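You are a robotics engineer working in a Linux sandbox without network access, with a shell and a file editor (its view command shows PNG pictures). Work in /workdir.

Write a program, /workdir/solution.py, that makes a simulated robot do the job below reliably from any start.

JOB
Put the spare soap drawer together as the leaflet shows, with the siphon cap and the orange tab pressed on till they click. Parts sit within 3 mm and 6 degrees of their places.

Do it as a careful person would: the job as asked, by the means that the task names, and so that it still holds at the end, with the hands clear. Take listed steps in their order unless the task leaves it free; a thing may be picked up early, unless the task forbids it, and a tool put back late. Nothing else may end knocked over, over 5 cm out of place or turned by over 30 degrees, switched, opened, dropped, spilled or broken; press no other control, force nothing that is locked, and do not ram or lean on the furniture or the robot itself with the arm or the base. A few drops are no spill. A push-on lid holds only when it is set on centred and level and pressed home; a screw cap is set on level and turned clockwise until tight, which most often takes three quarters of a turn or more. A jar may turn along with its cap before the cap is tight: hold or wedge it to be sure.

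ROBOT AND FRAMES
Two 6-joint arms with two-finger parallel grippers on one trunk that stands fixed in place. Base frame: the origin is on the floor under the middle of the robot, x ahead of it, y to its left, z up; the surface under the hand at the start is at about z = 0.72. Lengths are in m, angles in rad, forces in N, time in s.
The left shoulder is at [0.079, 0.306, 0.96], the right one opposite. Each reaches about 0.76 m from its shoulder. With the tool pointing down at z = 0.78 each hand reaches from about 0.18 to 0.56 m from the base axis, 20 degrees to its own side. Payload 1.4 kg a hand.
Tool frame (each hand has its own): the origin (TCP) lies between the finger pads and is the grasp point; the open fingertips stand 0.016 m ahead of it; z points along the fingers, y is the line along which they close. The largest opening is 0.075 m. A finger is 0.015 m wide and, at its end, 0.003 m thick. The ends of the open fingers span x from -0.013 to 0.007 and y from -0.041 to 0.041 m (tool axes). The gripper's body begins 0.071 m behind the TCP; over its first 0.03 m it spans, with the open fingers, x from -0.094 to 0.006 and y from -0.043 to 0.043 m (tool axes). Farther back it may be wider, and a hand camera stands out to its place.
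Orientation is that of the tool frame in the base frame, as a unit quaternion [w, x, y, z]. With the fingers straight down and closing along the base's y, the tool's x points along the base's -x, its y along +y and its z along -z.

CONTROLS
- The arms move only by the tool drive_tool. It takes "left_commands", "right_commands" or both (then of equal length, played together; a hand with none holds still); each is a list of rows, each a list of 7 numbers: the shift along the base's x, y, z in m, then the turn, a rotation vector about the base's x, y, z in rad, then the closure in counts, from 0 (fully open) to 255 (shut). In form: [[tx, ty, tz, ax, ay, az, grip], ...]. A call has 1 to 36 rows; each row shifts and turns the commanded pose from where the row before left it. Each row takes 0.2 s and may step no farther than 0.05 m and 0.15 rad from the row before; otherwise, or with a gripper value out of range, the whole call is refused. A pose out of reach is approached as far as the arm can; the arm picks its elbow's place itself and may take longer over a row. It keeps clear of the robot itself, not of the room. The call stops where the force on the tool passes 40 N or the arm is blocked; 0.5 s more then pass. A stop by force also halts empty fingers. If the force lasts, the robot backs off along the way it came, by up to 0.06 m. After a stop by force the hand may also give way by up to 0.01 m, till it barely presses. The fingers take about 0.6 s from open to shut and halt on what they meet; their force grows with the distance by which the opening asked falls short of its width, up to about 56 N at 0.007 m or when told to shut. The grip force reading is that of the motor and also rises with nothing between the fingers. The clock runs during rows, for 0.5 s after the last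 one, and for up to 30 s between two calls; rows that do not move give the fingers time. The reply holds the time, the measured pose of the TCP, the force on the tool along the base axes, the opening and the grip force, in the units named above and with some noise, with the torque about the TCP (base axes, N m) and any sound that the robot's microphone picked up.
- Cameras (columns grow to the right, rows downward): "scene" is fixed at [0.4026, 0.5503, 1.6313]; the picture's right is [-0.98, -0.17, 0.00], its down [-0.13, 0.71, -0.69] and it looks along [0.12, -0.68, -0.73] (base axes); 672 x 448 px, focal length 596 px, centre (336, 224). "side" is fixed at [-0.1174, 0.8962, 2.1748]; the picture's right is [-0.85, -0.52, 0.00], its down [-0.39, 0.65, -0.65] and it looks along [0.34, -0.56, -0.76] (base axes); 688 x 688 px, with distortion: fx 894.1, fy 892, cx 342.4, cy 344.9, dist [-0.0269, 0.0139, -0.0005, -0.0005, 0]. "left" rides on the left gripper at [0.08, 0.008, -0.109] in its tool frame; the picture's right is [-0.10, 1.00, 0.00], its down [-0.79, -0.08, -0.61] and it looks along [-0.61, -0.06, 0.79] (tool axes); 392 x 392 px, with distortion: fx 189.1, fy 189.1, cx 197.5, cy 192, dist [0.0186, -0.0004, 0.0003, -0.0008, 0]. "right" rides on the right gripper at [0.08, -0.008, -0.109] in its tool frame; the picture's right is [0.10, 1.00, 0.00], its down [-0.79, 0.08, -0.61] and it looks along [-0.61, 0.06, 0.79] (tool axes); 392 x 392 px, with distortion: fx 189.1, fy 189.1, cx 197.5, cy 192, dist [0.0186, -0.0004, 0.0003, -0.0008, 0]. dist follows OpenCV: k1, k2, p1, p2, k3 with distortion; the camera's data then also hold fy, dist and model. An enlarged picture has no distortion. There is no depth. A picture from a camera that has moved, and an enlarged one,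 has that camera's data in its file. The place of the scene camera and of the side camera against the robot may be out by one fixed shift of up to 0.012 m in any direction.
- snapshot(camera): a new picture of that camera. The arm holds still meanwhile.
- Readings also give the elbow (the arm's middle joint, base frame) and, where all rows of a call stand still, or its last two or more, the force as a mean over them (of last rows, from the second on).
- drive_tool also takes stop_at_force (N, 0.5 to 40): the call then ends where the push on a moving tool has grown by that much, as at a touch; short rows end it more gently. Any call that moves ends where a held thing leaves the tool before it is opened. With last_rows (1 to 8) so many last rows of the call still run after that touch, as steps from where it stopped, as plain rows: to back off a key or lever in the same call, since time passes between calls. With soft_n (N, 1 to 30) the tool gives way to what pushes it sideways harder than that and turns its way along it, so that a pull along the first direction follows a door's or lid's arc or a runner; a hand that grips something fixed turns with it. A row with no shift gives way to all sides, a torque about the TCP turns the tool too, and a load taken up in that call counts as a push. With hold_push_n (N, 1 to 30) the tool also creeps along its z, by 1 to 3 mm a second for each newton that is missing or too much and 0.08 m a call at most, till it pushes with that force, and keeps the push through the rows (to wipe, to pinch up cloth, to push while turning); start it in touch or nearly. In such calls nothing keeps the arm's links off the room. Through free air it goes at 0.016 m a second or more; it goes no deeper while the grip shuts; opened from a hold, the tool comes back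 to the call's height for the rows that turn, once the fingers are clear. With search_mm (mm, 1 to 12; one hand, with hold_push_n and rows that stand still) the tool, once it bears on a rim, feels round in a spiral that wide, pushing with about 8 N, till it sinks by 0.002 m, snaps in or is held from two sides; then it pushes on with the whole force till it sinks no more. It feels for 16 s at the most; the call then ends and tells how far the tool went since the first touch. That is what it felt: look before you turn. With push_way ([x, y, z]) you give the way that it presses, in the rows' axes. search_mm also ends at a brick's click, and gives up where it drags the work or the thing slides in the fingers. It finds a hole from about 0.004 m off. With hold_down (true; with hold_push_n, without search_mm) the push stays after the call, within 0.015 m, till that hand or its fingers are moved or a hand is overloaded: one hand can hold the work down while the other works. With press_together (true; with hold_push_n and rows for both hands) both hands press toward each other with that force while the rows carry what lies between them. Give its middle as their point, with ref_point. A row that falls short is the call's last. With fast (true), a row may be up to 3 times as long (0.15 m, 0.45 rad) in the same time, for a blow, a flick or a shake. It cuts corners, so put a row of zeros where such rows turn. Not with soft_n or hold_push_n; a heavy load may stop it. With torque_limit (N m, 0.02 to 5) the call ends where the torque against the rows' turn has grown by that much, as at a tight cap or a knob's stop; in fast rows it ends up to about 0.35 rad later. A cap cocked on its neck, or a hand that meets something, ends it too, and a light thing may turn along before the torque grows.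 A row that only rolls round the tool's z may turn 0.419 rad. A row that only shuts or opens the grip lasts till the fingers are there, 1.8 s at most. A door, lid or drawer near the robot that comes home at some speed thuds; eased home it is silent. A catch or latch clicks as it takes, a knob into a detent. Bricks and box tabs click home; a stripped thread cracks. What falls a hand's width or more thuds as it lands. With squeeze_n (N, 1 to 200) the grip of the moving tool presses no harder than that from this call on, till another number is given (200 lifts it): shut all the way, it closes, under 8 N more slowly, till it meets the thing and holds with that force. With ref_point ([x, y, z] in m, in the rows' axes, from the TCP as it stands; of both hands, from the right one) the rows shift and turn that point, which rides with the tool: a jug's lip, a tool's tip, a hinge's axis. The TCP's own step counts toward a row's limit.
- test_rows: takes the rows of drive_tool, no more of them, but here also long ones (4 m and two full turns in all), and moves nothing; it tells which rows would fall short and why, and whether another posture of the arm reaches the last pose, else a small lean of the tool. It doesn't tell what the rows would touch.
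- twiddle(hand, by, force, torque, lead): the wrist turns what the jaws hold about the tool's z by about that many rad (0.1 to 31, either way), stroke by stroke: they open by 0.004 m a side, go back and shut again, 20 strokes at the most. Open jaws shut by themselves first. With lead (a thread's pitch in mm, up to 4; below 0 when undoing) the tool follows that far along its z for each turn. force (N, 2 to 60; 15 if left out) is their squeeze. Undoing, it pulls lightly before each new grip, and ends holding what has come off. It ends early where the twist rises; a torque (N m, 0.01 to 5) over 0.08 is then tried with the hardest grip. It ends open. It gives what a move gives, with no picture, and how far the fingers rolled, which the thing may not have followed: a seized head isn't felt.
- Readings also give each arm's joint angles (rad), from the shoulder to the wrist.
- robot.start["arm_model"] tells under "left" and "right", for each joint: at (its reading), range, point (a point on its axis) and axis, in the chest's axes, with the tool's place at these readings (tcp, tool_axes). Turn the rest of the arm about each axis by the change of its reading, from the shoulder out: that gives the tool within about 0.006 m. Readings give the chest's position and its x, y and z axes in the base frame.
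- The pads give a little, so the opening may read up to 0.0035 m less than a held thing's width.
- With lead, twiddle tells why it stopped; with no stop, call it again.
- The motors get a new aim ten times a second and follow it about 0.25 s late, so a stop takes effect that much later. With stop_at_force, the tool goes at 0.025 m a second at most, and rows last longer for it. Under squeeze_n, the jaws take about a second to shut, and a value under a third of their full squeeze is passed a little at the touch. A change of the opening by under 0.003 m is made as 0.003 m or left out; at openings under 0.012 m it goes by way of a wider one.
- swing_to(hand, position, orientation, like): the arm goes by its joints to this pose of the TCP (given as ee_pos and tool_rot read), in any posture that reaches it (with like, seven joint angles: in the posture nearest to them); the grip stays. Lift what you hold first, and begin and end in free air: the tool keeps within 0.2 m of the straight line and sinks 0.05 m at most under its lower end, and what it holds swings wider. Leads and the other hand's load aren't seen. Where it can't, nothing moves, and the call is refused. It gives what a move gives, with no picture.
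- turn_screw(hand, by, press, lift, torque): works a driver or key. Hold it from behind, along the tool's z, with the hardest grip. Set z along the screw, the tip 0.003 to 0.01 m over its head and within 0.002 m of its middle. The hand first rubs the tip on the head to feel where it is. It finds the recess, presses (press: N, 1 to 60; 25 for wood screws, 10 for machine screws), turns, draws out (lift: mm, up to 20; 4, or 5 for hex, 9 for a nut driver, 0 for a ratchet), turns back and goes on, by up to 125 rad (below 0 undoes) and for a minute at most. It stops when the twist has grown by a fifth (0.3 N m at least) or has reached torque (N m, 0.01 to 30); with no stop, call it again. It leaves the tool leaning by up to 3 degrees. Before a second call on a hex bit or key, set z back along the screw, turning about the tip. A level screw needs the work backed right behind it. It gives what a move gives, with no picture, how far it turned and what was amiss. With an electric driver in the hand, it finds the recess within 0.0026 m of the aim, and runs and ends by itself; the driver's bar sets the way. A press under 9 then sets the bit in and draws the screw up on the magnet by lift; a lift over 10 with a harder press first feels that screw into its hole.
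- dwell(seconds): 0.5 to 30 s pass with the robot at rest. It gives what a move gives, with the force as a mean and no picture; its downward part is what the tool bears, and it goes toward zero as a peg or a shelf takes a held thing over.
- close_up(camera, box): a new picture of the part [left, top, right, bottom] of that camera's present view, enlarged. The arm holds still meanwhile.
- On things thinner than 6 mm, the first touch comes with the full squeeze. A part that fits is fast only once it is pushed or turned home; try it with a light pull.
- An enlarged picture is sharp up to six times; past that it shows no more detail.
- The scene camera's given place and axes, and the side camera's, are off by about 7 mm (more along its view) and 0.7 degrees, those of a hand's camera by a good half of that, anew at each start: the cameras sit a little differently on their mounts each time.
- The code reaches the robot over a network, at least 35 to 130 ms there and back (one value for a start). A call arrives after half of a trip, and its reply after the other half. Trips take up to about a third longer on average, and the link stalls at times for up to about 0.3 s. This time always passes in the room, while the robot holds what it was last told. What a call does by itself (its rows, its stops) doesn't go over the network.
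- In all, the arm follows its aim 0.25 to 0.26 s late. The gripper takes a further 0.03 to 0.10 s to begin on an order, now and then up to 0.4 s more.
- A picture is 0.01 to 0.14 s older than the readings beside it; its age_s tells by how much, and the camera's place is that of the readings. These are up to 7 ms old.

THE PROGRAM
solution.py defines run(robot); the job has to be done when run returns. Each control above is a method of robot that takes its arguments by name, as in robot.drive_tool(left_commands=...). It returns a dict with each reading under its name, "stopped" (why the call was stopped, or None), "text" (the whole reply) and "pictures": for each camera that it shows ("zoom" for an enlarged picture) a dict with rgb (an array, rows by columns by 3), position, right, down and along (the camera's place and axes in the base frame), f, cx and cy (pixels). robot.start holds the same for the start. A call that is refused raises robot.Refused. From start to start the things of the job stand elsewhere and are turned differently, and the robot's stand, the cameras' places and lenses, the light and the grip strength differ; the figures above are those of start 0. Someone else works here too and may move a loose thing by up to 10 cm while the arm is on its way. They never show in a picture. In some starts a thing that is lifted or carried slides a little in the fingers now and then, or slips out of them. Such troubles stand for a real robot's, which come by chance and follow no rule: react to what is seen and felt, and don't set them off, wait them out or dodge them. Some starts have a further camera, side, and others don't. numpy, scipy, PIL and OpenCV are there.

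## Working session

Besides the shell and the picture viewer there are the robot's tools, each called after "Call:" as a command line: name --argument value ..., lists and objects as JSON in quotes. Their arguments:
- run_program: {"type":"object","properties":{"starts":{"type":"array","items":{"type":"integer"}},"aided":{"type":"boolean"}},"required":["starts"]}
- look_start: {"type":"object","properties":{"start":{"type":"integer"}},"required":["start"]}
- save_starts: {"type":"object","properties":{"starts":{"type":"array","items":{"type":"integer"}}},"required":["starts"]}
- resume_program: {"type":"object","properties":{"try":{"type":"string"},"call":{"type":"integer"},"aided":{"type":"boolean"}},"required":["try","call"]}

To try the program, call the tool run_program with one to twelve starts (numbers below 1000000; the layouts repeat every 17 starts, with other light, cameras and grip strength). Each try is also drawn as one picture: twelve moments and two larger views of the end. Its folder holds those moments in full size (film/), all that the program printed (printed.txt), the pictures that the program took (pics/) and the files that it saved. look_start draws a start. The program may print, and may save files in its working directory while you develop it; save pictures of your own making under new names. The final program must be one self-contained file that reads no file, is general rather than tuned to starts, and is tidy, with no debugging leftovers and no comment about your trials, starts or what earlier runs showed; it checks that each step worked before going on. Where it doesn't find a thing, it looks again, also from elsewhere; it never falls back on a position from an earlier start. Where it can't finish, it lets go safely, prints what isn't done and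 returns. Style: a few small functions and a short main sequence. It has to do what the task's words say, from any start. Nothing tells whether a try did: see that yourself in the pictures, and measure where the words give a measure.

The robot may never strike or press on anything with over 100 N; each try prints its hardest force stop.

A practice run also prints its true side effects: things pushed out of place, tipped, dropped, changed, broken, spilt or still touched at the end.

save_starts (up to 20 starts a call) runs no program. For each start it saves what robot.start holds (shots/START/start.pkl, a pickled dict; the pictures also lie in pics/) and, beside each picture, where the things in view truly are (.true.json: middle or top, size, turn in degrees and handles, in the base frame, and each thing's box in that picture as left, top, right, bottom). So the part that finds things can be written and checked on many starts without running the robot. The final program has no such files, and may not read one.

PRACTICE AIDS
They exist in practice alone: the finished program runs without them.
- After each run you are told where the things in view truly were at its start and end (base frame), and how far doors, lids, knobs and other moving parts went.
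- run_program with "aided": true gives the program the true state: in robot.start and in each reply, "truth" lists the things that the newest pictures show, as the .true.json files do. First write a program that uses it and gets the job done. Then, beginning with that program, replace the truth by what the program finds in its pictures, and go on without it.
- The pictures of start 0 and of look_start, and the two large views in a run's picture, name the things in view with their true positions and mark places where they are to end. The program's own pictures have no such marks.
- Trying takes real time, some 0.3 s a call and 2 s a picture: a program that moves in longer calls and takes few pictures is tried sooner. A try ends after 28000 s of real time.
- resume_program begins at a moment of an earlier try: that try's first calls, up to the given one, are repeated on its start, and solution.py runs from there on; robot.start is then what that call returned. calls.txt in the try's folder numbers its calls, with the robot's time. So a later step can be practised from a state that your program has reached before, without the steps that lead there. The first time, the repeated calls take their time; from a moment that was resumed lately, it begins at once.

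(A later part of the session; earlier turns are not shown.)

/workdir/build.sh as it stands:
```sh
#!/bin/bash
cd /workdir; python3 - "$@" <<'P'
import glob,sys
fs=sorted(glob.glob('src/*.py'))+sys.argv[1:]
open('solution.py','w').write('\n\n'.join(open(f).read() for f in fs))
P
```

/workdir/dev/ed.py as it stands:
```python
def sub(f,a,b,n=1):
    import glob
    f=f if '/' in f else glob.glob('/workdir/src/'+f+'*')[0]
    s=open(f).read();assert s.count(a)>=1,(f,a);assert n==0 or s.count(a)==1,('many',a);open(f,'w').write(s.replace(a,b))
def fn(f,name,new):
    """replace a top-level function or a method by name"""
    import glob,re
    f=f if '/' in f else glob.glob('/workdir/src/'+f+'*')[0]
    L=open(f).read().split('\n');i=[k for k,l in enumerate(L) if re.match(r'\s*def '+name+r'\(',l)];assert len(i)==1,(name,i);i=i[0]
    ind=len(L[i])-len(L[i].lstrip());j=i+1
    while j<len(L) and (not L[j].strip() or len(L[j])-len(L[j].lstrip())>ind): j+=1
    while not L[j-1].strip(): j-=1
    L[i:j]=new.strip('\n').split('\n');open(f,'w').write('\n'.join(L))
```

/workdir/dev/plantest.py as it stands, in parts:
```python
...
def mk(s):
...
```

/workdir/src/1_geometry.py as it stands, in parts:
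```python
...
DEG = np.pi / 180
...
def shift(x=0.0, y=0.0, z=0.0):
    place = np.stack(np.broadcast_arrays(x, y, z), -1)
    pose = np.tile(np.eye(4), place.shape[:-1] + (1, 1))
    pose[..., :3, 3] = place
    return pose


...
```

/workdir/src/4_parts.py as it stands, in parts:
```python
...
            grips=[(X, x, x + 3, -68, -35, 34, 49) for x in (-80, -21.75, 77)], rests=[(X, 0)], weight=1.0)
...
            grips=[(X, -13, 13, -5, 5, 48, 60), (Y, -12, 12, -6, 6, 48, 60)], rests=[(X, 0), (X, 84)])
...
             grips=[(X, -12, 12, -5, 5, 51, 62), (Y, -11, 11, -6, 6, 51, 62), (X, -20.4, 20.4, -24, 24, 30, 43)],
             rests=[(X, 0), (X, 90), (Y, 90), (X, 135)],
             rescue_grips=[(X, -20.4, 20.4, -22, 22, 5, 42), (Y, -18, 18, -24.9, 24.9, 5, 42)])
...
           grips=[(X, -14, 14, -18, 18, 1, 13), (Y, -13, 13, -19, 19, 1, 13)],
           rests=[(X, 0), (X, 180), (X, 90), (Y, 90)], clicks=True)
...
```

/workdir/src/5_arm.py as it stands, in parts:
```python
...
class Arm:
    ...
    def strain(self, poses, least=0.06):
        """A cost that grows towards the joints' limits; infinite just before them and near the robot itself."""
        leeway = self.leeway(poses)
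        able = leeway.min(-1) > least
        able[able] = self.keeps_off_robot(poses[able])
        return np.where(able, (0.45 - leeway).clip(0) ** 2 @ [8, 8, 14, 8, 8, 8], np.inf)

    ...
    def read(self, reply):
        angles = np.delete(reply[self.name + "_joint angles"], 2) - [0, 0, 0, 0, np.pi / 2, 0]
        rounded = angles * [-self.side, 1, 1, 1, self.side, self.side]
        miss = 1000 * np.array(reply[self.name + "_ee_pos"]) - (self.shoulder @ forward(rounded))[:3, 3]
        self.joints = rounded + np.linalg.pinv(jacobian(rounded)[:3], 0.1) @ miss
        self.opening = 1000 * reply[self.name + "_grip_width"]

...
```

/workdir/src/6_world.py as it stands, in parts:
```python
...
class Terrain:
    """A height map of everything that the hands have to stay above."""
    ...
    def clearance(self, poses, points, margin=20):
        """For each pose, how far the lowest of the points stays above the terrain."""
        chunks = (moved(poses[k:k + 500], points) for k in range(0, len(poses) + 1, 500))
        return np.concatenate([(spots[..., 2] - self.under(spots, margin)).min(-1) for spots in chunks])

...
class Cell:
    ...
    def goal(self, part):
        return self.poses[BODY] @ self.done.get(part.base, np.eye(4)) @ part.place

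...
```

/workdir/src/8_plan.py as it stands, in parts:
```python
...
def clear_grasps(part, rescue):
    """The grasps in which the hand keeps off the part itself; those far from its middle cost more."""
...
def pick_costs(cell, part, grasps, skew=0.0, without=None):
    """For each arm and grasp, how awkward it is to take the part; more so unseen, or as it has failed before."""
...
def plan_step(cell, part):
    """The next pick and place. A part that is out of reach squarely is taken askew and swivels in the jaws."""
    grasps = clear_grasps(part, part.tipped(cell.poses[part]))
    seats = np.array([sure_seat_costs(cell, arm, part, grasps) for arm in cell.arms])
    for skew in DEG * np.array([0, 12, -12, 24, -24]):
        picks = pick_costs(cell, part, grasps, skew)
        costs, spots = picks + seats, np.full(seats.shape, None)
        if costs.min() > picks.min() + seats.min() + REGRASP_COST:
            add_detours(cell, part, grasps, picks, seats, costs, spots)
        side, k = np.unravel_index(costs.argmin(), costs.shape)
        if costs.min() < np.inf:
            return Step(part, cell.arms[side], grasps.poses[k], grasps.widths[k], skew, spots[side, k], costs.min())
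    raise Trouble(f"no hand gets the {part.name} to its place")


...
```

```bash
cd /workdir && cat src/7_find.py src/4_parts.py; cat dev/planall.py; cat dev/quiet.py; cat dev/sum.sh
```

```text
# ---------------------------------------------------------------- finding the parts

RESTING, AS_SEEN = (10, 10, 2, 0.03, 0.03, 0.2), (10, 10, 5, 0.04, 0.04, 0.2)
SEARCH_ORDER = [BODY, GRID, GATE, CAP, CUP, TAB, PANEL, SIEVE]
TILES = [shift(x, y) for x in range(-390, 480, 130) for y in (-200, -70, 60)]
LOOKOUTS = [(x, y, 20) for y in (-130, 30) for x in (-280, 280, -140, 140)] + [(0, -170, 20)]
BOARD_EDGES = shift([0, -420, 0, 420], [110, 0, -230, 0]) @ turn(Z, np.arange(4) * np.pi / 2)
EVERY_WAY = np.array([turn(Z, heading * DEG) @ turn(X, tilt * DEG) @ turn(Z, roll) for tilt in range(0, 181, 20)
                      for roll in np.linspace(0, 2 * np.pi, 1 + int(17 * np.sin(tilt * DEG)), False)
                      for heading in range(0, 360, 15)])
GOOD_SCORE = 0.64


def has_colour(view, part, pose, radius):
    inner = (part.shape.points[::20] + part.shape.middle) / 2
    middle = moved(pose, part.shape.middle)
    reach = int(radius * view.zoom_at(middle)) + 1
    return (view.shows(middle, -reach)[0]
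            and windows(view, part.shape.colour, 0, view.project(moved(pose, inner)), reach).max() > 0.45)


def off_board(pose):
    return norm((abs(pose[:2, 3] - [0, -60]) - [430, 180]).clip(0))


def rough_poses(part, views, rests):
    """Likely poses of a part anywhere on the board, best first."""
    headings = turn(Z, np.arange(0, 2 * np.pi, min(0.26, 12 / part.shape.size)))
    if part not in (BODY, PANEL) and not part.tipped(rests[-1]):
        headings = headings[:len(headings) // 2 + 1]
    trials = [slide(view, part.shape, tile @ lie, 70, "level", by_colour=True) for view in views for tile in TILES
              for rest in rests if has_colour(view, part, tile @ rest, 70) for lie in headings @ rest]
    return [pose for _, pose in ranked((score / (1 + off_board(pose) / 60), pose) for score, pose in trials)]


def distinct(part, poses, count, spacing, likeness=0.9):
    """The first few poses that differ in place or in which way is up."""
    found = []
    for pose in poses:
        if all(norm(moved(pose - other, part.shape.middle)) > spacing or pose[2, :3] @ other[2, :3] < likeness
               for other in found):
            found.append(pose)
        if len(found) == count:
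            break
    return found


def overhanging(part, pose):
    """How the part would lie if it had tipped over an edge of the board, or off it."""
    for rim in BOARD_EDGES:
        beyond = moved(inv(rim) @ pose, part.shape.corners)[:, 1]
        if beyond.min() > 0:
            yield shift(z=-9) @ pose
        elif beyond.max() > 15:
            yield rim @ turn(X, -np.arcsin(9 / beyond.max())) @ inv(rim) @ pose


def close_views(cell, part, pose, cameras, margin=18):
    """Close-ups of a pose from those of the cameras that see it, the best view first."""
    shares = {camera: cell.sees(camera, part.shape, pose) for camera in cameras}
    return [cell.look(camera, surround(part.shape, pose, margin))
            for camera in sorted(shares, key=shares.get, reverse=True) if shares[camera] > 0.25]


def examine(part, pose, views, radius=10, spread=RESTING):
    """The part's best fit near a pose, either way round."""
    if not views:
        return Fit(pose, 0.0, 0)
    angles = np.arange(-2, 3) * 6 / part.shape.size
    flips = (0, np.pi)[:1 + (part.turns != 2 or part.tipped(pose))]
    return max((search(part.shape, [spun(part.shape, pose, flip + angle) for angle in angles], views, radius, spread)
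                for flip in flips), key=evidence)


def examine_tumbled(cell, part, pose, views):
    """The best fit of a part that shows about where this pose would, lying any way on whatever is there."""
    shape, terrain, fits = part.shape, cell.terrain(), []
    middle = moved(pose, shape.middle)
    for view in views:
        coarse = view.scaled(min(1.2, 70 / shape.size) / view.zoom_at(middle))
        trials = ranked(slide(coarse, shape, lie, 30, "round", by_colour=True)
                        for lie in shift(*middle) @ EVERY_WAY @ shift(*-shape.middle))
        for _, trial in trials[:12]:
            fall = np.array(along_sight(view, shape, trial, range(-140, 30, 2)))
            landing = fall[np.argmax(terrain.clearance(fall, shape.points[::3], 0) < 0)]
            fits += [fit(shape, start, views, 4, (5, 5, 4, 0.2, 0.2, 0.2)) for start in (landing, trial)]
    fits = [seen for seen in fits if terrain.bears(moved(seen.pose, shape.points))
            and (shape.colour == "plain" or any(has_colour(view, part, seen.pose, 0) for view in views))]
    return refine(shape, max(fits, key=evidence).pose, views, AS_SEEN) if fits else Fit(pose, 0.0, 0)


def spot(cell, part, cameras):
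    """Searches whole pictures of these cameras and checks each likely place in close-ups."""
    best, whole = Fit(None, 0.0, 0), [cell.look(camera) for camera in cameras]
    taken = Terrain([(shape.solids, pose) for shape, pose in cell.things() if shape is not FIXTURES])
    for rests in (part.rests[:1], part.rests[1:]):
        poses = rough_poses(part, whole, rests)
        free = (pose for pose in poses if not taken.buries(moved(pose, part.shape.points) * [1, 1, 0]))
        for pose in distinct(part, free, 4 + len(rests), 15):
            views = close_views(cell, part, pose, {*cameras, *cell.cameras})
            best = max(best, *(examine(part, lie, views) for lie in [pose, *overhanging(part, pose)]), key=evidence)
            if best.score > 0.7 and best.count > 40:
                return best.pose
    for pose in distinct(part, poses, 3, 40, -2):
        views = [cell.look(camera, surround(part.shape, pose, 50)) for camera in cameras]
        seen = examine_tumbled(cell, part, pose, views)
        if seen.score > 0.7 and evidence(seen) > max(evidence(best), 0.4 * part.shape.size):
            return seen.pose
    return best.pose if best.score > GOOD_SCORE and best.count > 40 else None


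def peer_at(cell, point, distances, liking=lambda sights: 2 * sights[:, 2], part=None):
    """Brings the better hand's camera to where it has a free view of a point, and gives that arm."""
    options, terrain = [], cell.terrain(part)
    for arm in cell.arms:
        tools, sights, costs = viewpoints(cell, arm, point, distances)
        costs = costs + liking(sights) + 9 * terrain.hides(point, point - sights)
        options += [(cost, arm, tool) for cost, tool in zip(costs, tools)]
    if not options:
        raise Trouble("no hand gets a view there")
    _, arm, tool = min(options, key=lambda option: option[0])
    cell.travel(arm, tool)
    return arm


def is_in_place(cell, part):
    """Looks whether a part that got lost over its place is in there."""
    entry = cell.goal(part) @ shift(z=part.rise)
    with suppress(Trouble):
        arm = peer_at(cell, moved(entry, part.shape.middle), (200, 330))
        cell.poses[part] = entry
        check_seat(cell, arm, part, 0.7)
    return part in cell.poses


def find(cell, part):
    """Looks for a part at its place if it was brought there, else with the fixed cameras, else from the hands."""
    cell.poses.pop(part, None)
    cell.known_heading.discard(part)
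    if part in cell.brought and is_in_place(cell, part):
        return
    cell.brought.discard(part)
    for arm in cell.arms:
        cell.park(arm)
    pose = spot(cell, part, list(cell.cameras))
    for point in LOOKOUTS:
        if pose is None:
            pose = spot(cell, part, [peer_at(cell, point, (230, 400)).name])
    if pose is None:
        raise Trouble(f"the {part.name} is not to be found")
    cell.poses[part] = pose


def heading_vote(part, pose, view):
    """How much better the part suits the view as it is thought to be than turned round; None if it is not there."""
    seen = examine(part, pose, [view], 15, AS_SEEN)
    if seen.score > GOOD_SCORE:
        alike = headed_like(part, seen.pose, pose)
        return crispness(view, part.shape, alike) - crispness(view, part.shape, spun(part.shape, alike, np.pi))


def check_heading(cell, part):
    """Looks at a part, if need be from close by and at the cap end on, until it is plain which way round it is."""
    pose, cameras, belief, tried = cell.poses[part], cell.cameras, 0, np.zeros((0, 3))
    middle = moved(pose, part.shape.middle)

    def liking(sights):
        return 2 * (sights @ tried.T > 0.97).sum(1) - 4 * abs(sights @ pose[:3, 2])
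    for _ in range(6):
        votes = [heading_vote(part, pose, view) for view in close_views(cell, part, pose, cameras)]
        if set(votes) == {None}:
            del cell.poses[part]
            raise Trouble(f"the {part.name} is not where it was")
        belief += sum(filter(None, votes))
        if abs(belief) > 2.5:
            cell.poses[part] = spun(part.shape, pose, np.pi * (belief < 0))
            return cell.known_heading.add(part)
        arm = peer_at(cell, middle, (170, 330), liking, part)
        cameras, tried = [arm.name], np.vstack([tried, unit(middle - arm.camera()[:3, 3])])
    raise Trouble(f"it is not plain which way round the {part.name} is")


def headed_like(part, pose, model):
    """The pose, turned half round if it is then more like the model."""
    return spun(part.shape, pose, np.pi * (norm(gap(pose, model)[3:]) > np.pi / 2))


def audit(cell):
    """Finds each loose part that is not known or no longer where it was; tells whether there was any."""
    views = [cell.look(camera) for camera in cell.cameras]
    loose = [part for part in SEARCH_ORDER if part not in [*cell.done, *(arm.part for arm in cell.arms)]]
    lost = [part for part in loose if part not in cell.poses or has_left(cell, part, views)]
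    for part in lost:
        cell.poses.pop(part, None)
    for part in lost:
        find(cell, part)
    return bool(lost)


def has_left(cell, part, views):
    """Whether the part has left its spot; if it has barely shifted, its pose is brought up to date."""
    pose = cell.poses[part]
    views = [view for view in views if share_seen(view, part.shape, pose) > min(0.7, 70 / part.shape.size)]
    if not views or fit(part.shape, pose, views, 1.5, (1, 1, 1, 0.01, 0.01, 0.03)).score > GOOD_SCORE:
        return False
    seen = examine(part, pose, close_views(cell, part, pose, cell.cameras))
    cell.poses[part] = headed_like(part, seen.pose, pose)
    return seen.score < GOOD_SCORE or norm(gap(pose, cell.poses[part]) * [1, 1, 1, 30, 30, 30]) > 6
# ---------------------------------------------------------------- the parts

TOOL_DOWN = frame((0, 0, 0), -Y, -X, -Z)
PADS = shift(z=9.0)
PAD = np.array([(x, 0, z) for x in (-4.5, -1.5, 1.5, 4.5) for z in np.arange(-7.5, 14, 3)])
Grasps = namedtuple("Grasps", "poses widths costs")


def grasps_on(axis, *bounds):
    """Tool poses that close along an axis on the box x0, x1, y0, y1, z0, z1; small pad areas cost more."""
    low, high = np.reshape(bounds, (3, 2)).T
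    spots = [[(a + b) / 2] if closing else np.linspace(a, b, min(7, int((b - a) / 2) + 1))
             for a, b, closing in zip(low, high, axis)]
    x, y, z, tilt, flip = (g.ravel() for g in np.meshgrid(*spots, np.arange(0, 360, 3) * DEG, (0, np.pi)))
    level = frame((0, 0, 0), np.roll(axis, 2), axis, np.roll(axis, 1))
    poses = shift(x, y, z) @ level @ turn(Y, tilt) @ turn(Z, flip) @ inv(PADS)
    pad = moved(poses, PAD)
    area = ((pad > low) & (pad < high)).all(2).sum(1)
    return Grasps(poses[area >= 4], np.full((area >= 4).sum(), (high - low) @ axis), 12 / area[area >= 4])


def some(grasps, chosen):
    return Grasps(*(field[chosen] for field in grasps))


def lying(shape, axis, degrees):
    """The shape tipped about a level axis, lying at the origin."""
    tipped = turn(axis, degrees * DEG)
    return shift(*-moved(tipped, shape.middle)[:2], -moved(tipped, shape.corners)[:, 2].min()) @ tipped


@dataclass(eq=False)
class Part:
    name: str
    shape: Shape
    place: np.ndarray               # its pose on the base, which is the drawer body unless given
    rise: float                     # it starts to enter this far above its place
    fall: float                     # and may slide this much of the way by itself
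    grips: list                     # arguments for grasps_on
    rests: list                     # arguments for lying, the usual way first
    rescue_grips: tuple = ()        # further grips for when it has tipped over
    turns: int = 2                  # how many headings are alike
    weight: float = 0.5
    apron: float = 0.0              # how far it hangs down beside the body before it enters
    base: "Part" = None
    clicks: bool = False

    def __post_init__(self):
        self.symmetries = turn(Z, np.arange(self.turns) * 2 * np.pi / self.turns)
        self.rests = np.array([lying(self.shape, *rest) for rest in self.rests])
        self.levers = np.r_[1, 1, 1, 20, 20, 0.4 * np.ptp(self.shape.corners[:, :2], axis=0).max()]

    def tipped(self, pose):
        return bool(pose[2, :3] @ self.rests[0][2, :3] < 0.9)


FIXTURES = Shape([block(24, 70, 0, 19, x=-220, y=-170), block(120, 8, 0, 9, x=-290, y=-68),
                  block(120, 8, 0, 9, x=-290, y=-92), rod(3, 0, 12, 180, -170)], "orange")
BODY = Part("drawer body", Shape(body_solids()), np.eye(4), rise=0, fall=0, turns=1,
            grips=[(X, x, x + 3, -68, -35, 34, 49) for x in (-80, -21.75, 77)], rests=[(X, 0)], weight=1.0)
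GATE = Part("gate", Shape(gate_solids(), "blue"), shift(-49.5, 20, 3.8), rise=46, fall=27,
            grips=[(X, -13, 13, -5, 5, 48, 60), (Y, -12, 12, -6, 6, 48, 60)], rests=[(X, 0), (X, 84)])
SIEVE = Part("sieve", Shape(sieve_solids()), shift(56, 66.5, 3.8), rise=46, fall=39,
             grips=[(X, -12, 12, -5, 5, 51, 62), (Y, -11, 11, -6, 6, 51, 62), (X, -20.4, 20.4, -24, 24, 30, 43)],
             rests=[(X, 0), (X, 90), (Y, 90), (X, 135)],
             rescue_grips=[(X, -20.4, 20.4, -22, 22, 5, 42), (Y, -18, 18, -24.9, 24.9, 5, 42)])
CUP = Part("cup", Shape(cup_solids(), "teal"), shift(6.5, -29.5, 3.8), rise=46, fall=27, turns=1,
           grips=[(X, -24.4, 24.4, -42, 42, 42, 56)],
           rests=[(X, 0), (Y, 90), (Y, -90), (X, 90), (X, -90), (X, 180)],
           rescue_grips=[(X, -24.4, 24.4, -42, 42, 4, 54), (Z, -24, 24, -45, 45, 0, 56)])
CAP = Part("cap", Shape(cap_solids(), "blue"), shift(0, 16, 8.7), rise=27, fall=18, turns=24,
           grips=[(X, -8, 8, -3, 3, 21, 39), (Z, -5, 5, -4, 5, 0, 41)], rests=[(X, 90), (X, 0)],
           base=CUP, clicks=True)
GRID = Part("grid", Shape(grid_solids(), "blue"), shift(0, 0, 50.6), rise=5.4, fall=0,
            grips=[(X, -6, 6, -15, 15, 9, 21), (Y, -5, 5, -16, 16, 9, 21)], rests=[(X, 0), (Y, 180), (Y, 146)],
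            base=CUP)
TAB = Part("tab", Shape(tab_solids(), "orange"), shift(6.5, 62, 50), rise=8, fall=3,
           grips=[(X, -14, 14, -18, 18, 1, 13), (Y, -13, 13, -19, 19, 1, 13)],
           rests=[(X, 0), (X, 180), (X, 90), (Y, 90)], clicks=True)
PANEL = Part("panel", Shape(panel_solids()), shift(0, -95.6, 1.5), rise=21.5, fall=6, turns=1,
             grips=[(Y, -60, 60, -14, 0, 54, 66)], rests=[(X, 0), (X, 90), (X, -67)],
             rescue_grips=[(Z, -45, 45, 2, 19.6, 48.5, 53.7)], weight=1.5, apron=27)
PARTS = [GATE, SIEVE, CUP, CAP, GRID, TAB, PANEL]
exec(open('/workdir/dev/plantest.py').read())
import resource
for s in map(int,sys.argv[1:]):
    cell=mk(s);o=[]
    for p in PARTS:
        for _ in range(5):
            st=plan_pull(cell,p) or plan_clearing(cell,p)
            if not st: break
            if st.part is BODY: cell.poses[BODY]=st.spot;o.append('PULL %s%d x%d c%.1f %d'%(st.arm.name[0],np.arccos(-st.grasp[2,2])/DEG,st.grasp[0,3],st.cost,st.spot[1,3]));continue
            sp=free_spots(cell,st.part,st.part.rests[:1],400);c=reach_costs(st.arm,cell.terrain(st.part),sp@st.grasp,st.width+7,25,3)+4*spot_costs(cell,st.part,sp)
            cell.poses[st.part]=sp[c.argmin()];o.append('CLEAR '+st.part.name)
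        o.append(chain(cell,p))
        cell.poses[p]=cell.goal(p)
        if p.clicks:
            try: a,t,_=plan_press(cell,p);o[-1]+=' P%d'%(np.arccos(-t[2,2])/DEG)
            except Trouble: o[-1]+=' PFAIL'
        cell.done[p]=inv(cell.poses[BODY])@cell.poses.pop(p)
    print(s,*o,sep='|',flush=True)
_G['quiet']=True
#!/bin/bash
# one line per start: steps with call numbers
cd /workdir/runs
for d in $1_start*; do echo "== $d snaps $(grep -c 'heard: snap' $d/log.txt) thuds $(grep -c 'heard: thud' $d/log.txt) side $(ls $d/pics | grep -c 000_side.png)"
awk '/ADV/{if($3!=p){printf "| %s%s ",$3,$1;p=$3}} />> (set_down|drag|press|seat)/{printf "%s ",$3} /SLIP/{printf "SLIP%s ",$1} /CATCHUP/{printf "CU "} /^Trying/{printf "T "} />> find/&&seen{printf "find-%s ",$4} />> take/{seen=1} END{print ""}' $d/log.txt
grep -v '^\[' $d/log.txt | cut -c1-170 | uniq -c | sed 's/^ *//' | tail -${2:-8}; done
```

```bash
cd /workdir && cp -r src dev/src_ctx8_begin && python3 - <<'P'
exec(open('dev/ed.py').read())
sub('8','[0, 12, -12, 24, -24]','[0, 12, -12, 24, -24, 36, -36]')
P
cat dev/plantest.py; cat dev/debug.py; ./build.sh dev/debug.py dev/quiet.py; (timeout 500 python3 dev/planall.py 108 119 & timeout 500 python3 dev/planall.py 118 124; wait)
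```

```text
exec(open('/workdir/dev/lib.py').read())
def mkrand(s):
    class R: start=globals()['start'](0)
    r=np.random.default_rng(s);cell=Cell(R);B=shift(r.uniform(515,695),r.uniform(-215,130),729)@turn(Z,r.uniform(-104,-76)*DEG)
    cell.origin=inv(B);cell.poses[BODY]=np.eye(4);cell.poses[GATE]=shift(-220,-170)@turn(Z,90*DEG)
    for a in cell.arms: a.stand_at(inv(B))
    for p,x0,x1 in((PANEL,-385,-100),(CUP,-30,405),(GRID,100,435),(SIEVE,-385,-85),(TAB,-30,300),(CAP,-145,415)):
        t=cell.terrain()
        while True:
            T=shift(r.uniform(x0,x1),r.uniform(-238 if p in(TAB,CAP) else -220,20))@turn(Z,r.uniform(0,7))@p.rests[0]
            if t.under(moved(T,p.shape.points),7).max()<=0: break
        cell.poses[p]=T
    return cell
def mk(s):
    if s>=100: return mkrand(s)
    class R: start=globals()['start'](s)
    B,P,_=truth(s);cell=Cell(R);cell.origin=inv(B);cell.poses[BODY]=np.eye(4)
    for a in cell.arms: a.stand_at(inv(B))
    for p in PARTS:
        if p.name in P:
            T=P[p.name]
            if p is CAP: T=max([T@turn(Z,k*np.pi/2) for k in range(4)],key=lambda T:T[2,1])
            cell.poses[p]=T
    return cell
def chain(cell,p):
    d='';t=time.time()
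    try:
        for k in range(5):
            st=plan_step(cell,p);tool=cell.poses[p]@st.grasp
            d+='%s%d%s'%(st.arm.name[0],np.arccos(-tool[2,2].clip(-1,1))/DEG,'S' if st.skew else '')
            if st.spot is None: break
            cell.poses[p]=st.spot;d+='>'
        c,h,f=seat_costs(cell,st.arm,p,Grasps(st.grasp[None],np.array([st.width]),0),p.symmetries)
        d+=' c%.1f f%d'%(st.cost,f[0])
    except Trouble as e: d+=' FAIL'
    return p.name[:3]+':'+d+(' %.0fs'%(time.time()-t))*(time.time()-t>9)
import pickle as _pk, time as _tm, sys as _sys, traceback as _tb
np.set_printoptions(precision=2,suppress=True,linewidth=190)
_N=[0];_G={};_T={}
def _gam(i): return (255*(i/255.)**.7).astype(np.uint8)
def _draw(v,sh,T,text,im=None):
    im=_gam(v.picture['rgb']).copy() if im is None else im;v=View(v.picture,v.pose,v.screens)
    for u in v.project(moved(T,seen_edges(v,sh,T)[0]))-.5: cv2.circle(im,(int(u[0]*16),int(u[1]*16)),10,(255,0,0),-1,cv2.LINE_AA,4)
    cv2.putText(im,text,(4,14),0,.45,(255,255,0),1);return im
def _name(sh): return next((p.name for p in PARTS if p.shape is sh),'body' if sh is BODY.shape else 'fingers')
def _g(a,b): return np.round(gap(a,b)*np.repeat([1,1/DEG],3),1)
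def _log(*a): print('[%d]'%_G.get('calls',0),*a)
def _wrapfit(fname):
    f=globals()[fname]
    def w(shape,pose,views,*a,**k):
        top=not _G.get('in');_G['in']=True
        try: r=f(shape,pose,views,*a,**k)
        finally:
            if top: _G['in']=False
        if top:
            _N[0]+=1;p0=pose[0] if fname=='search' else pose;who=_sys._getframe(1).f_code.co_name;who=_sys._getframe(2).f_code.co_name if who[0]=='<' else who
            _log('#%d'%_N[0],who,fname,_name(shape),'%.2f'%r.score,r.count,_g(p0,r.pose))
            ims=[_draw(v,shape,r.pose,'%d %s %s %.2f'%(_N[0],who,_name(shape),r.score)) for v in views]
            if ims:
                h=max(i.shape[0] for i in ims);cv2.imwrite('f%03d.jpg'%_N[0],np.hstack([np.pad(i,((0,h-i.shape[0]),(0,0),(0,0))) for i in ims])[...,::-1],[1,90])
        return r
    globals()[fname]=w
_wrapfit('fit');_wrapfit('search');_wrapfit('refine')
def _trace(owner,name,show=None):
    f=getattr(owner,name) if owner else globals()[name]
    def w(*a,**k):
        try: r=f(*a,**k)
        except Trouble as e: _log(name,'TROUBLE',e);raise
        _log(name,show(r,*a) if show else '');return r
    setattr(owner,name,w) if owner else globals().__setitem__(name,w)
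class _Robot:
    def __init__(s,r): 
        s.r=r;s.start=r.start;s.Refused=r.Refused
        for t in r.start.get('truth') or []: _G.setdefault('truth',{})[t['name'].split()[-1]]=t
    def __getattr__(s,n):
        def call(**k):
            if _tm.time()-_G['t0']>_G.get('cap',5000): raise RuntimeError('time cap')
            _G['calls']=_G.get('calls',0)+1;t=_tm.time();r=getattr(s.r,n)(**k);_T.setdefault(n[:5]+k.get('camera','')[:2],[]).append(_tm.time()-t)
            for t in r.get('truth') or []: _G.setdefault('truth',{})[t['name'].split()[-1]]=t
            if n=='drive_tool':
                odd=[l for l in r['text'].split('\n') if not l.startswith(('clock','left_','right_','chest','left joints','right joints','stops so far'))]
                if odd: _log('TEXT',str(odd).replace('hand out of reach, approached as far as the arm can','OOR'))
            return r
        return call
def _vs(cell,part,pose):
    t=_G.get('truth',{}).get(part.name.split()[-1]);b=_G.get('truth',{}).get('body')
    mid=moved(pose,part.shape.middle);yaw=np.arctan2(*(pose[1::-1,2] if part is CAP else pose[1::-1,0]))/DEG
    if not t or not b: return mid,round(yaw,1)
    B=shift(*1000*np.array(b['centre'][:2]),729)@turn(Z,b['yaw']*DEG)
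    return mid,'err',mid-moved(inv(B),1000*np.array(t['centre'])),round((yaw-t['yaw']+b['yaw']+90)%360-90,1)
_learn=Arm.learn
def _l(s,tool):
    before=s.tool();_learn(s,tool);_log('learn',s.name,_g(before,tool))
Arm.learn=_l
_run=run
def run(robot):
    t=_G['t0']=_tm.time()
    import builtins;P=builtins.print;f=open('log.txt','w')
    def p(*a):
        P(*a,file=f);f.flush()
        if not str(a[0]).startswith('[') and not _G.get('quiet'): P(*a)
    globals()['print']=p
    try: _run(_Robot(robot))
    except Exception: print('time cap' if 'time cap' in _tb.format_exc() else _tb.format_exc()[-900:])
    finally:
        print('real %.0f s, cpu %.0f, %d calls'%(_tm.time()-t,_tm.process_time(),_G.get('calls',0)));_pk.dump(_F,open('follow.pkl','wb'));_pk.dump(_S,open('states.pkl','wb'))
def _top(name,show=None):
    f=globals()[name]
    def w(*a,**k):
        _log('>>',name,*[x.name for x in a if isinstance(x,(Part,Arm))])
        r=f(*a,**k)
        if show: _log('<<',name,*show(r,*a))
        return r
    globals()[name]=w
def _tilt(T): return round(float(np.arccos(np.clip(-T[2,2],-1,1))/DEG))
_top('plan_step',lambda r,c,p:(r.arm.name,'tilt',_tilt(c.poses[p]@r.grasp),'w',r.width,'cost %.1f'%r.cost,None if r.spot is None else r.spot[:3,3],'q',r.arm.solve(c.poses[p]@r.grasp)))
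_top('find',lambda r,c,p:(p.name,*_vs(c,p,c.poses[p])))
for _n in('take','drag','set_down','seat','press','check_heading','let_go'): _top(_n)
_top('check_seat',lambda r,c,a,p:(p.name,'MISFIT',np.round(misfit(c,p)*np.repeat([1,1/DEG],3),1)))
def _save(items,who,score):
    _N[0]+=1;ims=[]
    for v,things in items:
        im=None
        for sh,T in things: im=_draw(v,sh,T,'%d %s %.2f'%(_N[0],who,score),im)
        ims.append(im)
    h=max(i.shape[0] for i in ims);cv2.imwrite('f%03d.jpg'%_N[0],np.hstack([np.pad(i,((0,h-i.shape[0]),(0,0),(0,0))) for i in ims])[...,::-1],[1,90]);return _N[0]
_ad=adjust
def adjust(sightings,centre,tw,*a):
    r=_ad(sightings,centre,tw,*a)
    if not _G.get('in'): _G.setdefault('adj',[]).append((r,sightings,centre))
    return r
def _best(who):
    A=_G.pop('adj')
    if not A: return ('hidden',)
    r,S,C=max(A,key=lambda a:evidence(a[0]));V={}
    for s in S: V.setdefault(id(s.view),(s.view,[]))[1].append((s.shape,twisted(C,s.signs@r.pose)@s.pose))
    return 'f%d'%_save(V.values(),who,r.score),'/'.join('%.2f'%a[0].score for a in A[:3]),'%.2f'%r.score,np.round(r.pose*np.repeat([1,1/DEG],3),1).ravel()
_ml=measure_load
def measure_load(cell,arm):
    _G['adj']=[]
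    try: return _ml(cell,arm)
    finally: _log('HELD',*_best('held'),'open %.1f'%arm.opening)
_lo=locate
def locate(cell,arm,shape,held,cu):
    _G['adj']=[];_dump('loc',cell,arm=arm.name,held=held)
    try: r=_lo(cell,arm,shape,held,cu)
    finally: _log('LOC',*_best('loc'))
    p=arm.part
    if p:
        tw=gap(shift(z=p.rise)@cell.goal(p)@p.symmetries,arm.tool()@r)*np.repeat([1,1/DEG],3);_log('LOAD',p.name,'vs entry',np.round(tw[norm(tw[:,3:],axis=1).argmin()],1))
    return r
def _state(cell):
    nm=lambda p:p and p.name
    return dict(cameras=dict(cell.cameras),origin=cell.origin,poses={p.name:T for p,T in cell.poses.items()},done={p.name:T for p,T in cell.done.items()},known=[p.name for p in cell.known_heading],
        arms=[dict({k:v for k,v in vars(a).items() if k!='robot'},part=nm(a.part),sightings=list(a.sightings)) for a in cell.arms])
_S=[]
def _dump(kind,cell,**k): _S.append(dict(k,kind=kind,call=_G.get('calls',0),state=_state(cell)))
_adv=advance
def advance(cell,part):
    _dump('adv',cell,part=part.name);_log('ADV',part.name,'t=%d'%(_tm.time()-_G['t0']));return _adv(cell,part)
_ins=install
def install(cell,part):
    if part.name in _G.get('only',part.name) and part not in cell.done: _ins(cell,part)
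_ci=Cell.__init__
def _c(s,r): _G['cell']=s;_ci(s,r)
Cell.__init__=_c
def _arm(name,show):
    f=getattr(Arm,name)
    def w(s,*a,**k):
        n=_G.get('calls',0);T=s.tool();r=f(s,*a,**k);_log(' ',name,'calls',_G.get('calls',0)-n,*show(s,T,*a,**k));return r
    setattr(Arm,name,w)
_arm('glide',lambda s,T,pose,*a,**k:('by',_g(T,pose)[:3],'miss',_g(pose,s.tool())))
_arm('line_up',lambda s,T,t,sl,h,tol:('miss %.2f'%s.drop_miss(t,sl),'h %.1f'%(s.tool()[2,3]-s.tool(t)[2,3]),'q',s.joints))
_arm('sink_to',lambda s,T,h,tol:('by %.1f short %.1f'%(h-T[2,3],s.tool()[2,3]-h),))
_arm('bear',lambda s,T,f,*a,**k:(f,'moved',_g(T,s.tool())))
_arm('grip',lambda s,T,o,*a:(o,'->%.1f'%s.opening))

_F=[];_fo=Arm.follow
def _f(s,*st,free=True):
    path=np.vstack([s.joints,*st]);rec=dict(arm=s.name,path=path,free=free,band=s.friction(path[-1])[1],sag=s.friction(path[-1])[0],aim=s.aim,part=s.part and s.part.name,who=_sys._getframe(1).f_code.co_name,call=_G.get('calls',0))
    _fo(s,*st,free=free);_F.append(dict(rec,q=s.joints))
Arm.follow=_f
_pl=Arm.play
def _p(s,*a,**k):
    part=s.part
    try: _pl(s,*a,**k)
    except Trouble:
        if part and not s.part: _log('SLIP',part.name,(s.tool()@s.held)[:3,3])
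        raise
Arm.play=_p
_cu=Arm.catch_up
def _cu2(s,pic):
    q=s.joints;d=gap(s.shoulder@forward(q)@camera_mount(s.side),reported_pose(pic))[:3];_cu(s,pic)
    if s.joints is not q: _log('CATCHUP',d,(s.joints-q)/DEG)
Arm.catch_up=_cu2
118|gat:l59 c2.6 f0|PULL l32 x-20 c1.9 -70|sie:l50 c2.9 f0|cup:l44 c2.4 f9|cap:l56 c7.5 f18 13s P24|gri:r59 c5.1 f0|tab:r36>l41 c2.6 f0 P38|PULL l32 x-78 c6.0 0|pan:l60S>r68 c3.3 f0
108|PULL l41 x-20 c2.0 -50|gat:l50 c2.8 f0|sie:l57 c4.6 f27|cup:r5>r44 c2.4 f9|cap:l17 c7.8 f18 16s P33|gri:r41 c2.4 f0|CLEAR tab|PULL l26 x-78 c6.0 -70|tab:l50 c2.8 f3 P44|PULL r36 x78 c6.0 0|pan:l69S>r48 c3.5 f0
119|gat:l54 c5.6 f0|sie: FAIL|cup:r0>r57 c2.6 f9|cap: FAIL 10s P39|gri:r71 c2.3 f0|PULL l36 x-78 c6.0 -70|tab:r35>l53 c4.0 f3 P44|PULL l36 x-78 c6.0 0|pan:l51 c4.3 f0
124|gat:l54 c2.4 f0|PULL l36 x-20 c1.9 -50|CLEAR panel|CLEAR panel|CLEAR grid|PULL l26 x-20 c1.9 -70|sie:l59 c4.7 f36|cup:l57S c7.3 f9|cap:r23 c5.2 f18 15s P27|gri:r32 c2.2 f0|tab:r44S>l50 c2.8 f3 P39|PULL l26 x-78 c6.0 0|pan:l6>l36 c3.3 f0
```

```bash
cd /workdir && cat > /tmp/t119.py <<'P'
exec(open('/workdir/dev/plantest.py').read())
cell=mk(119)
for p,T in cell.poses.items(): print(p.name,T[:3,3].round(),round(np.arctan2(T[1,0],T[0,0])/DEG),(inv(cell.origin)@T)[:3,3].round())
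cell.done[GATE]=GATE.place;cell.poses.pop(GATE)
print([norm((cell.goal(SIEVE)-a.base)[:2,3]) for a in cell.arms])
body=cell.poses[BODY]
way = shift(y=np.arange(-20, -73 - body[1, 3], -5)) @ body
for other, pose in cell.poses.items():
    if other is not BODY: print(other.name,(Terrain([(other.shape.solids, pose)]).clearance(way, BODY.shape.points, 7) > 0).astype(int))
g=clear_grasps(BODY,False)
print(pick_costs(cell,BODY,g).min(1))
for w in way: print(w[1,3],[ (a.strain(w@g.poses)+pick_costs(cell,BODY,g)[i]).min() for i,a in enumerate(cell.arms)])
for s in range(17):
    c=mk(s);print(s,inv(c.origin)[:2,3].round(),[round(min(norm((c.poses[BODY]@p.place-a.base)[:2,3]) for a in c.arms)) for p in (GATE,SIEVE,TAB)])
P
python3 /tmp/t119.py
```

```text
drawer body [0. 0. 0.] 0 [687.  38. 729.]
gate [-220. -170.    0.] 90 [485. 229. 729.]
panel [-344.  -41.    0.] 10 [593. 371. 729.]
cup [ 215. -216.    0.] -135 [ 507. -208.  729.]
grid [ 427. -188.    0.] -7 [ 568. -414.  729.]
sieve [-277. -189.    0.] 72 [457. 281. 729.]
tab [299. -50.   0.] -82 [ 684. -266.  729.]
cap [107.  32.   8.] -21 [735. -64. 737.]
[np.float64(765.9137955495723), np.float64(760.0815712628591)]
panel [1 1 1 1 1 1 1 1 1 1 1]
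cup [1 1 1 1 1 1 1 1 1 1 1]
grid [1 1 1 1 1 1 1 1 1 1 1]
sieve [1 1 1 1 1 1 1 1 1 1 1]
tab [1 1 1 1 1 1 1 1 1 1 1]
cap [0 0 0 0 0 0 0 0 0 0 0]
[1.97 2.1 ]
-20.0 [np.float64(1.9693121574209045), np.float64(2.0987468913650105)]
-25.0 [np.float64(1.9693121574209045), np.float64(2.0987468913650105)]
-30.0 [np.float64(1.9693121574209045), np.float64(2.0987468913650105)]
-35.0 [np.float64(1.9693121574209045), np.float64(2.0987468913650105)]
-40.0 [np.float64(1.9693121574209045), np.float64(2.0987468913650105)]
-45.0 [np.float64(1.9693121574209045), np.float64(2.0987468913650105)]
-50.0 [np.float64(1.9693121574209045), np.float64(2.0987468913650105)]
-55.0 [np.float64(1.9693121574209045), np.float64(2.0987468913650105)]
-60.0 [np.float64(1.9693121574209045), np.float64(2.0987468913650105)]
-65.0 [np.float64(1.9693121574209045), np.float64(2.0987468913650105)]
-70.0 [np.float64(1.9693121574209045), np.float64(2.0987468913650105)]
0 [ 614. -211.] [600, 607, 617]
1 [684.  24.] [678, 747, 740]
2 [580. -55.] [621, 601, 622]
3 [520.   7.] [535, 587, 600]
4 [549. 127.] [516, 605, 577]
5 [674. -29.] [681, 729, 731]
6 [528. -59.] [572, 556, 575]
7 [617.  74.] [595, 687, 658]
8 [610. -63.] [641, 636, 651]
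9 [572.  29.] [579, 635, 639]
10 [520. -29.] [565, 555, 579]
11 [ 622. -160.] [620, 618, 632]
12 [547.  40.] [546, 626, 609]
13 [ 639. -109.] [653, 645, 661]
14 [ 651. -159.] [643, 659, 665]
15 [519.  70.] [501, 600, 567]
16 [537.  38.] [544, 607, 604]
```

Call:
run_program --starts '[52,55,56,63,66,58,64,65,59,51]' --aided true

```text
start 52: the program ran to its end; ended at 1410 s after 684 calls; force stops 0; side effects: none; picture: runs/032_start52/film.png
truly, at the start (base frame, m): liquid gate middle [0.495, 0.229, 0.759], turned 5.0 degrees; powder sieve middle [0.592, 0.152, 0.76], turned -20.0 degrees; softener cup middle [0.523, -0.101, 0.757], turned -70.0 degrees; softener grid middle [0.544, -0.372, 0.74], turned -125.0 degrees; drawer front panel middle [0.479, 0.118, 0.763], turned -69.0 degrees; siphon cap middle [0.446, -0.013, 0.733], turned 133.0 degrees; release tab middle [0.508, -0.282, 0.736], turned -140.0 degrees; soap drawer board middle [0.625, 0.02, 0.732], turned -85.0 degrees; soap drawer body middle [0.685, 0.026, 0.758], turned -85.0 degrees
truly, at the end (base frame, m): liquid gate middle [0.694, 0.076, 0.764], turned 95.0 degrees; powder sieve middle [0.749, -0.025, 0.765], turned -85.0 degrees; softener cup middle [0.649, 0.017, 0.762], turned -85.0 degrees; softener grid middle [0.649, 0.017, 0.796], turned -85.0 degrees; drawer front panel middle [0.585, 0.018, 0.767], turned -85.0 degrees; release tab middle [0.74, 0.024, 0.786], turned -85.0 degrees

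start 55: the program ran to its end; ended at 1047 s after 514 calls; force stops 0; side effects: none; picture: runs/032_start55/film.png
truly, at the start (base frame, m): liquid gate middle [0.347, 0.318, 0.759], turned 9.0 degrees; powder sieve middle [0.295, 0.393, 0.76], turned -63.0 degrees; softener cup middle [0.554, -0.282, 0.757], turned -163.0 degrees; softener grid middle [0.438, -0.281, 0.74], turned 136.0 degrees; drawer front panel middle [0.525, 0.363, 0.763], turned 82.0 degrees; siphon cap middle [0.594, -0.164, 0.737], turned -7.0 degrees; release tab middle [0.537, -0.031, 0.736], turned 36.0 degrees; soap drawer board middle [0.489, 0.117, 0.732], turned -81.0 degrees; soap drawer body middle [0.548, 0.126, 0.758], turned -81.0 degrees
truly, at the end (base frame, m): liquid gate middle [0.56, 0.179, 0.763], turned -82.0 degrees; powder sieve middle [0.622, 0.081, 0.764], turned 98.0 degrees; softener cup middle [0.519, 0.116, 0.761], turned -82.0 degrees; softener grid middle [0.519, 0.116, 0.795], turned 98.0 degrees; drawer front panel middle [0.456, 0.113, 0.765], turned -82.0 degrees; release tab middle [0.61, 0.129, 0.786], turned 98.0 degrees; soap drawer board middle [0.489, 0.117, 0.732], turned -81.0 degrees; soap drawer body middle [0.548, 0.127, 0.758], turned -82.0 degrees

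start 56: the program ran to its end; ended at 1551 s after 731 calls; force stops 0; side effects: none; picture: runs/032_start56/film.png
truly, at the start (base frame, m): liquid gate middle [0.459, 0.148, 0.759], turned 13.0 degrees; powder sieve middle [0.506, 0.03, 0.76], turned -54.0 degrees; softener cup middle [0.454, -0.053, 0.757], turned -169.0 degrees; softener grid middle [0.541, -0.409, 0.74], turned 154.0 degrees; drawer front panel middle [0.542, 0.238, 0.763], turned -77.0 degrees; siphon cap middle [0.743, -0.269, 0.737], turned 51.0 degrees; release tab middle [0.617, -0.16, 0.736], turned 64.0 degrees
truly, at the end (base frame, m): liquid gate middle [0.672, 0.024, 0.764], turned 104.0 degrees; powder sieve middle [0.743, -0.067, 0.765], turned -76.0 degrees; softener cup middle [0.638, -0.042, 0.762], turned -76.0 degrees; softener grid middle [0.638, -0.042, 0.796], turned 104.0 degrees; drawer front panel middle [0.574, -0.052, 0.767], turned -76.0 degrees; release tab middle [0.726, -0.02, 0.786], turned -76.0 degrees

start 63: the program ran to its end; ended at 1644 s after 837 calls; force stops 0; side effects: none; picture: runs/032_start63/film.png
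truly, at the start (base frame, m): liquid gate middle [0.366, 0.251, 0.759], turned 3.0 degrees; powder sieve middle [0.327, 0.352, 0.76], turned -144.0 degrees; softener cup middle [0.542, -0.141, 0.757], turned 76.0 degrees; softener grid middle [0.524, -0.31, 0.74], turned -162.0 degrees; drawer front panel middle [0.51, 0.352, 0.763], turned 106.0 degrees; siphon cap middle [0.359, -0.04, 0.737], turned 93.0 degrees; release tab middle [0.31, 0.057, 0.734], turned 91.0 degrees; soap drawer board middle [0.487, 0.037, 0.732], turned -87.0 degrees; soap drawer body middle [0.547, 0.04, 0.758], turned -87.0 degrees
truly, at the end (base frame, m): liquid gate middle [0.563, 0.09, 0.763], turned 93.0 degrees; powder sieve middle [0.615, -0.014, 0.764], turned -87.0 degrees; softener cup middle [0.517, 0.031, 0.761], turned -87.0 degrees; softener grid middle [0.517, 0.031, 0.795], turned -87.0 degrees; drawer front panel middle [0.453, 0.034, 0.765], turned -87.0 degrees; release tab middle [0.608, 0.036, 0.786], turned 93.0 degrees

start 66: the program ran to its end; ended at 954 s after 462 calls; force stops 0; side effects: none; picture: runs/032_start66/film.png
truly, at the start (base frame, m): liquid gate middle [0.308, 0.25, 0.759], turned 12.0 degrees; powder sieve middle [0.347, 0.425, 0.76], turned 23.0 degrees; softener cup middle [0.387, -0.076, 0.757], turned 8.0 degrees; softener grid middle [0.572, -0.168, 0.74], turned -172.0 degrees; drawer front panel middle [0.484, 0.267, 0.763], turned 87.0 degrees; siphon cap middle [0.408, -0.185, 0.737], turned 36.0 degrees; release tab middle [0.509, -0.076, 0.736], turned -75.0 degrees; soap drawer board middle [0.46, 0.057, 0.732], turned -78.0 degrees; soap drawer body middle [0.519, 0.069, 0.758],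 turned -78.0 degrees
truly, at the end (base frame, m): liquid gate middle [0.528, 0.122, 0.763], turned -78.0 degrees; powder sieve middle [0.595, 0.028, 0.764], turned -78.0 degrees; softener cup middle [0.491, 0.057, 0.761], turned -79.0 degrees; softener grid middle [0.491, 0.057, 0.795], turned 101.0 degrees; drawer front panel middle [0.428, 0.05, 0.765], turned -78.0 degrees; siphon cap middle [0.507, 0.06, 0.762], turned -61.0 degrees; release tab middle [0.581, 0.075, 0.786], turned -78.0 degrees; soap drawer board middle [0.46, 0.057, 0.732], turned -78.0 degrees

start 58: the program ran to its end; ended at 1680 s after 797 calls; force stops 0; side effects: none; picture: runs/032_start58/film.png
truly, at the start (base frame, m): liquid gate middle [0.413, 0.263, 0.759], turned 9.0 degrees; powder sieve middle [0.452, 0.143, 0.76], turned 84.0 degrees; softener cup middle [0.522, -0.299, 0.757], turned -148.0 degrees; softener grid middle [0.438, -0.06, 0.74], turned -142.0 degrees; drawer front panel middle [0.584, 0.273, 0.763], turned -106.0 degrees; siphon cap middle [0.466, 0.034, 0.737], turned -160.0 degrees; release tab middle [0.593, -0.191, 0.736], turned 52.0 degrees; soap drawer board middle [0.557, 0.064, 0.732], turned -81.0 degrees; soap drawer body middle [0.617, 0.074, 0.758], turned -81.0 degrees
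truly, at the end (base frame, m): liquid gate middle [0.619, 0.124, 0.764], turned 98.0 degrees; powder sieve middle [0.681, 0.026, 0.765], turned -82.0 degrees; softener cup middle [0.578, 0.061, 0.762], turned -82.0 degrees; softener grid middle [0.578, 0.061, 0.796], turned -82.0 degrees; drawer front panel middle [0.515, 0.058, 0.767], turned -82.0 degrees; release tab middle [0.669, 0.075, 0.786], turned 98.0 degrees

start 64: the program ran to its end; ended at 1140 s after 588 calls; force stops 0; side effects: none; picture: runs/032_start64/film.png
truly, at the start (base frame, m): liquid gate middle [0.519, 0.142, 0.759], turned -12.0 degrees; powder sieve middle [0.503, 0.013, 0.76], turned -113.0 degrees; softener cup middle [0.472, -0.232, 0.757], turned -175.0 degrees; softener grid middle [0.511, -0.457, 0.74], turned 92.0 degrees; drawer front panel middle [0.554, 0.298, 0.763], turned 18.0 degrees; siphon cap middle [0.551, 0.053, 0.737], turned 162.0 degrees; release tab middle [0.426, -0.076, 0.736], turned -98.0 degrees
truly, at the end (base frame, m): liquid gate middle [0.671, -0.065, 0.763], turned -102.0 degrees; powder sieve middle [0.695, -0.178, 0.764], turned -102.0 degrees; softener cup middle [0.611, -0.11, 0.761], turned -102.0 degrees; softener grid middle [0.61, -0.11, 0.795], turned 78.0 degrees; drawer front panel middle [0.55, -0.09, 0.765], turned -102.0 degrees; release tab middle [0.7, -0.128, 0.786], turned -102.0 degrees

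start 65: the program ran to its end; ended at 1596 s after 723 calls; force stops 0; side effects: none; picture: runs/032_start65/film.png
truly, at the start (base frame, m): liquid gate middle [0.497, 0.073, 0.759], turned -4.0 degrees; powder sieve middle [0.455, -0.045, 0.76], turned 117.0 degrees; softener cup middle [0.577, -0.447, 0.757], turned -98.0 degrees; softener grid middle [0.594, -0.378, 0.74], turned 86.0 degrees; drawer front panel middle [0.517, 0.219, 0.763], turned -165.0 degrees; siphon cap middle [0.628, -0.323, 0.737], turned 24.0 degrees; release tab middle [0.399, -0.372, 0.734], turned -124.0 degrees; soap drawer board middle [0.593, -0.154, 0.732], turned -94.0 degrees; soap drawer body middle [0.653, -0.158, 0.758], turned -94.0 degrees
truly, at the end (base frame, m): liquid gate middle [0.675, -0.11, 0.763], turned -94.0 degrees; powder sieve middle [0.714, -0.218, 0.764], turned 86.0 degrees; softener cup middle [0.622, -0.162, 0.761], turned -94.0 degrees; softener grid middle [0.622, -0.161, 0.795], turned 86.0 degrees; drawer front panel middle [0.559, -0.151, 0.765], turned -94.0 degrees; release tab middle [0.713, -0.168, 0.786], turned -94.0 degrees

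start 59: the program ran to its end; ended at 1234 s after 620 calls; force stops 0; side effects: none; picture: runs/032_start59/film.png
truly, at the start (base frame, m): liquid gate middle [0.46, 0.171, 0.759], turned -5.0 degrees; powder sieve middle [0.635, 0.273, 0.76], turned -141.0 degrees; softener cup middle [0.452, -0.299, 0.757], turned 118.0 degrees; softener grid middle [0.553, -0.339, 0.74], turned -14.0 degrees; drawer front panel middle [0.647, 0.144, 0.763], turned 177.0 degrees; siphon cap middle [0.372, -0.458, 0.737], turned -104.0 degrees; release tab middle [0.426, -0.071, 0.736], turned -20.0 degrees; soap drawer board middle [0.552, -0.057, 0.732], turned -95.0 degrees
truly, at the end (base frame, m): liquid gate middle [0.635, -0.015, 0.763], turned -95.0 degrees; powder sieve middle [0.673, -0.124, 0.764], turned -94.0 degrees; softener cup middle [0.581, -0.066, 0.761], turned -95.0 degrees; softener grid middle [0.58, -0.066, 0.795], turned -95.0 degrees; drawer front panel middle [0.519, -0.055, 0.765], turned -95.0 degrees; release tab middle [0.672, -0.073, 0.786], turned -95.0 degrees

start 51: the program ran to its end; ended at 1057 s after 577 calls; force stops 0; side effects: none; picture: runs/032_start51/film.png
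truly, at the start (base frame, m): liquid gate middle [0.496, 0.041, 0.759], turned -13.0 degrees; powder sieve middle [0.622, 0.008, 0.76], turned -51.0 degrees; softener cup middle [0.536, -0.501, 0.757], turned -158.0 degrees; softener grid middle [0.398, -0.499, 0.74], turned 130.0 degrees; drawer front panel middle [0.671, 0.129, 0.763], turned 162.0 degrees; siphon cap middle [0.548, -0.398, 0.737], turned 24.0 degrees; release tab middle [0.505, -0.331, 0.736], turned -41.0 degrees
truly, at the end (base frame, m): liquid gate middle [0.644, -0.167, 0.763], turned -103.0 degrees; powder sieve middle [0.666, -0.281, 0.764], turned -103.0 degrees; softener cup middle [0.583, -0.212, 0.761], turned -103.0 degrees; softener grid middle [0.582, -0.212, 0.795], turned 77.0 degrees; drawer front panel middle [0.671, 0.129, 0.763], turned 162.0 degrees; release tab middle [0.505, -0.331, 0.736], turned -41.0 degrees; soap drawer board middle [0.555, -0.198, 0.732], turned -103.0 degrees
```

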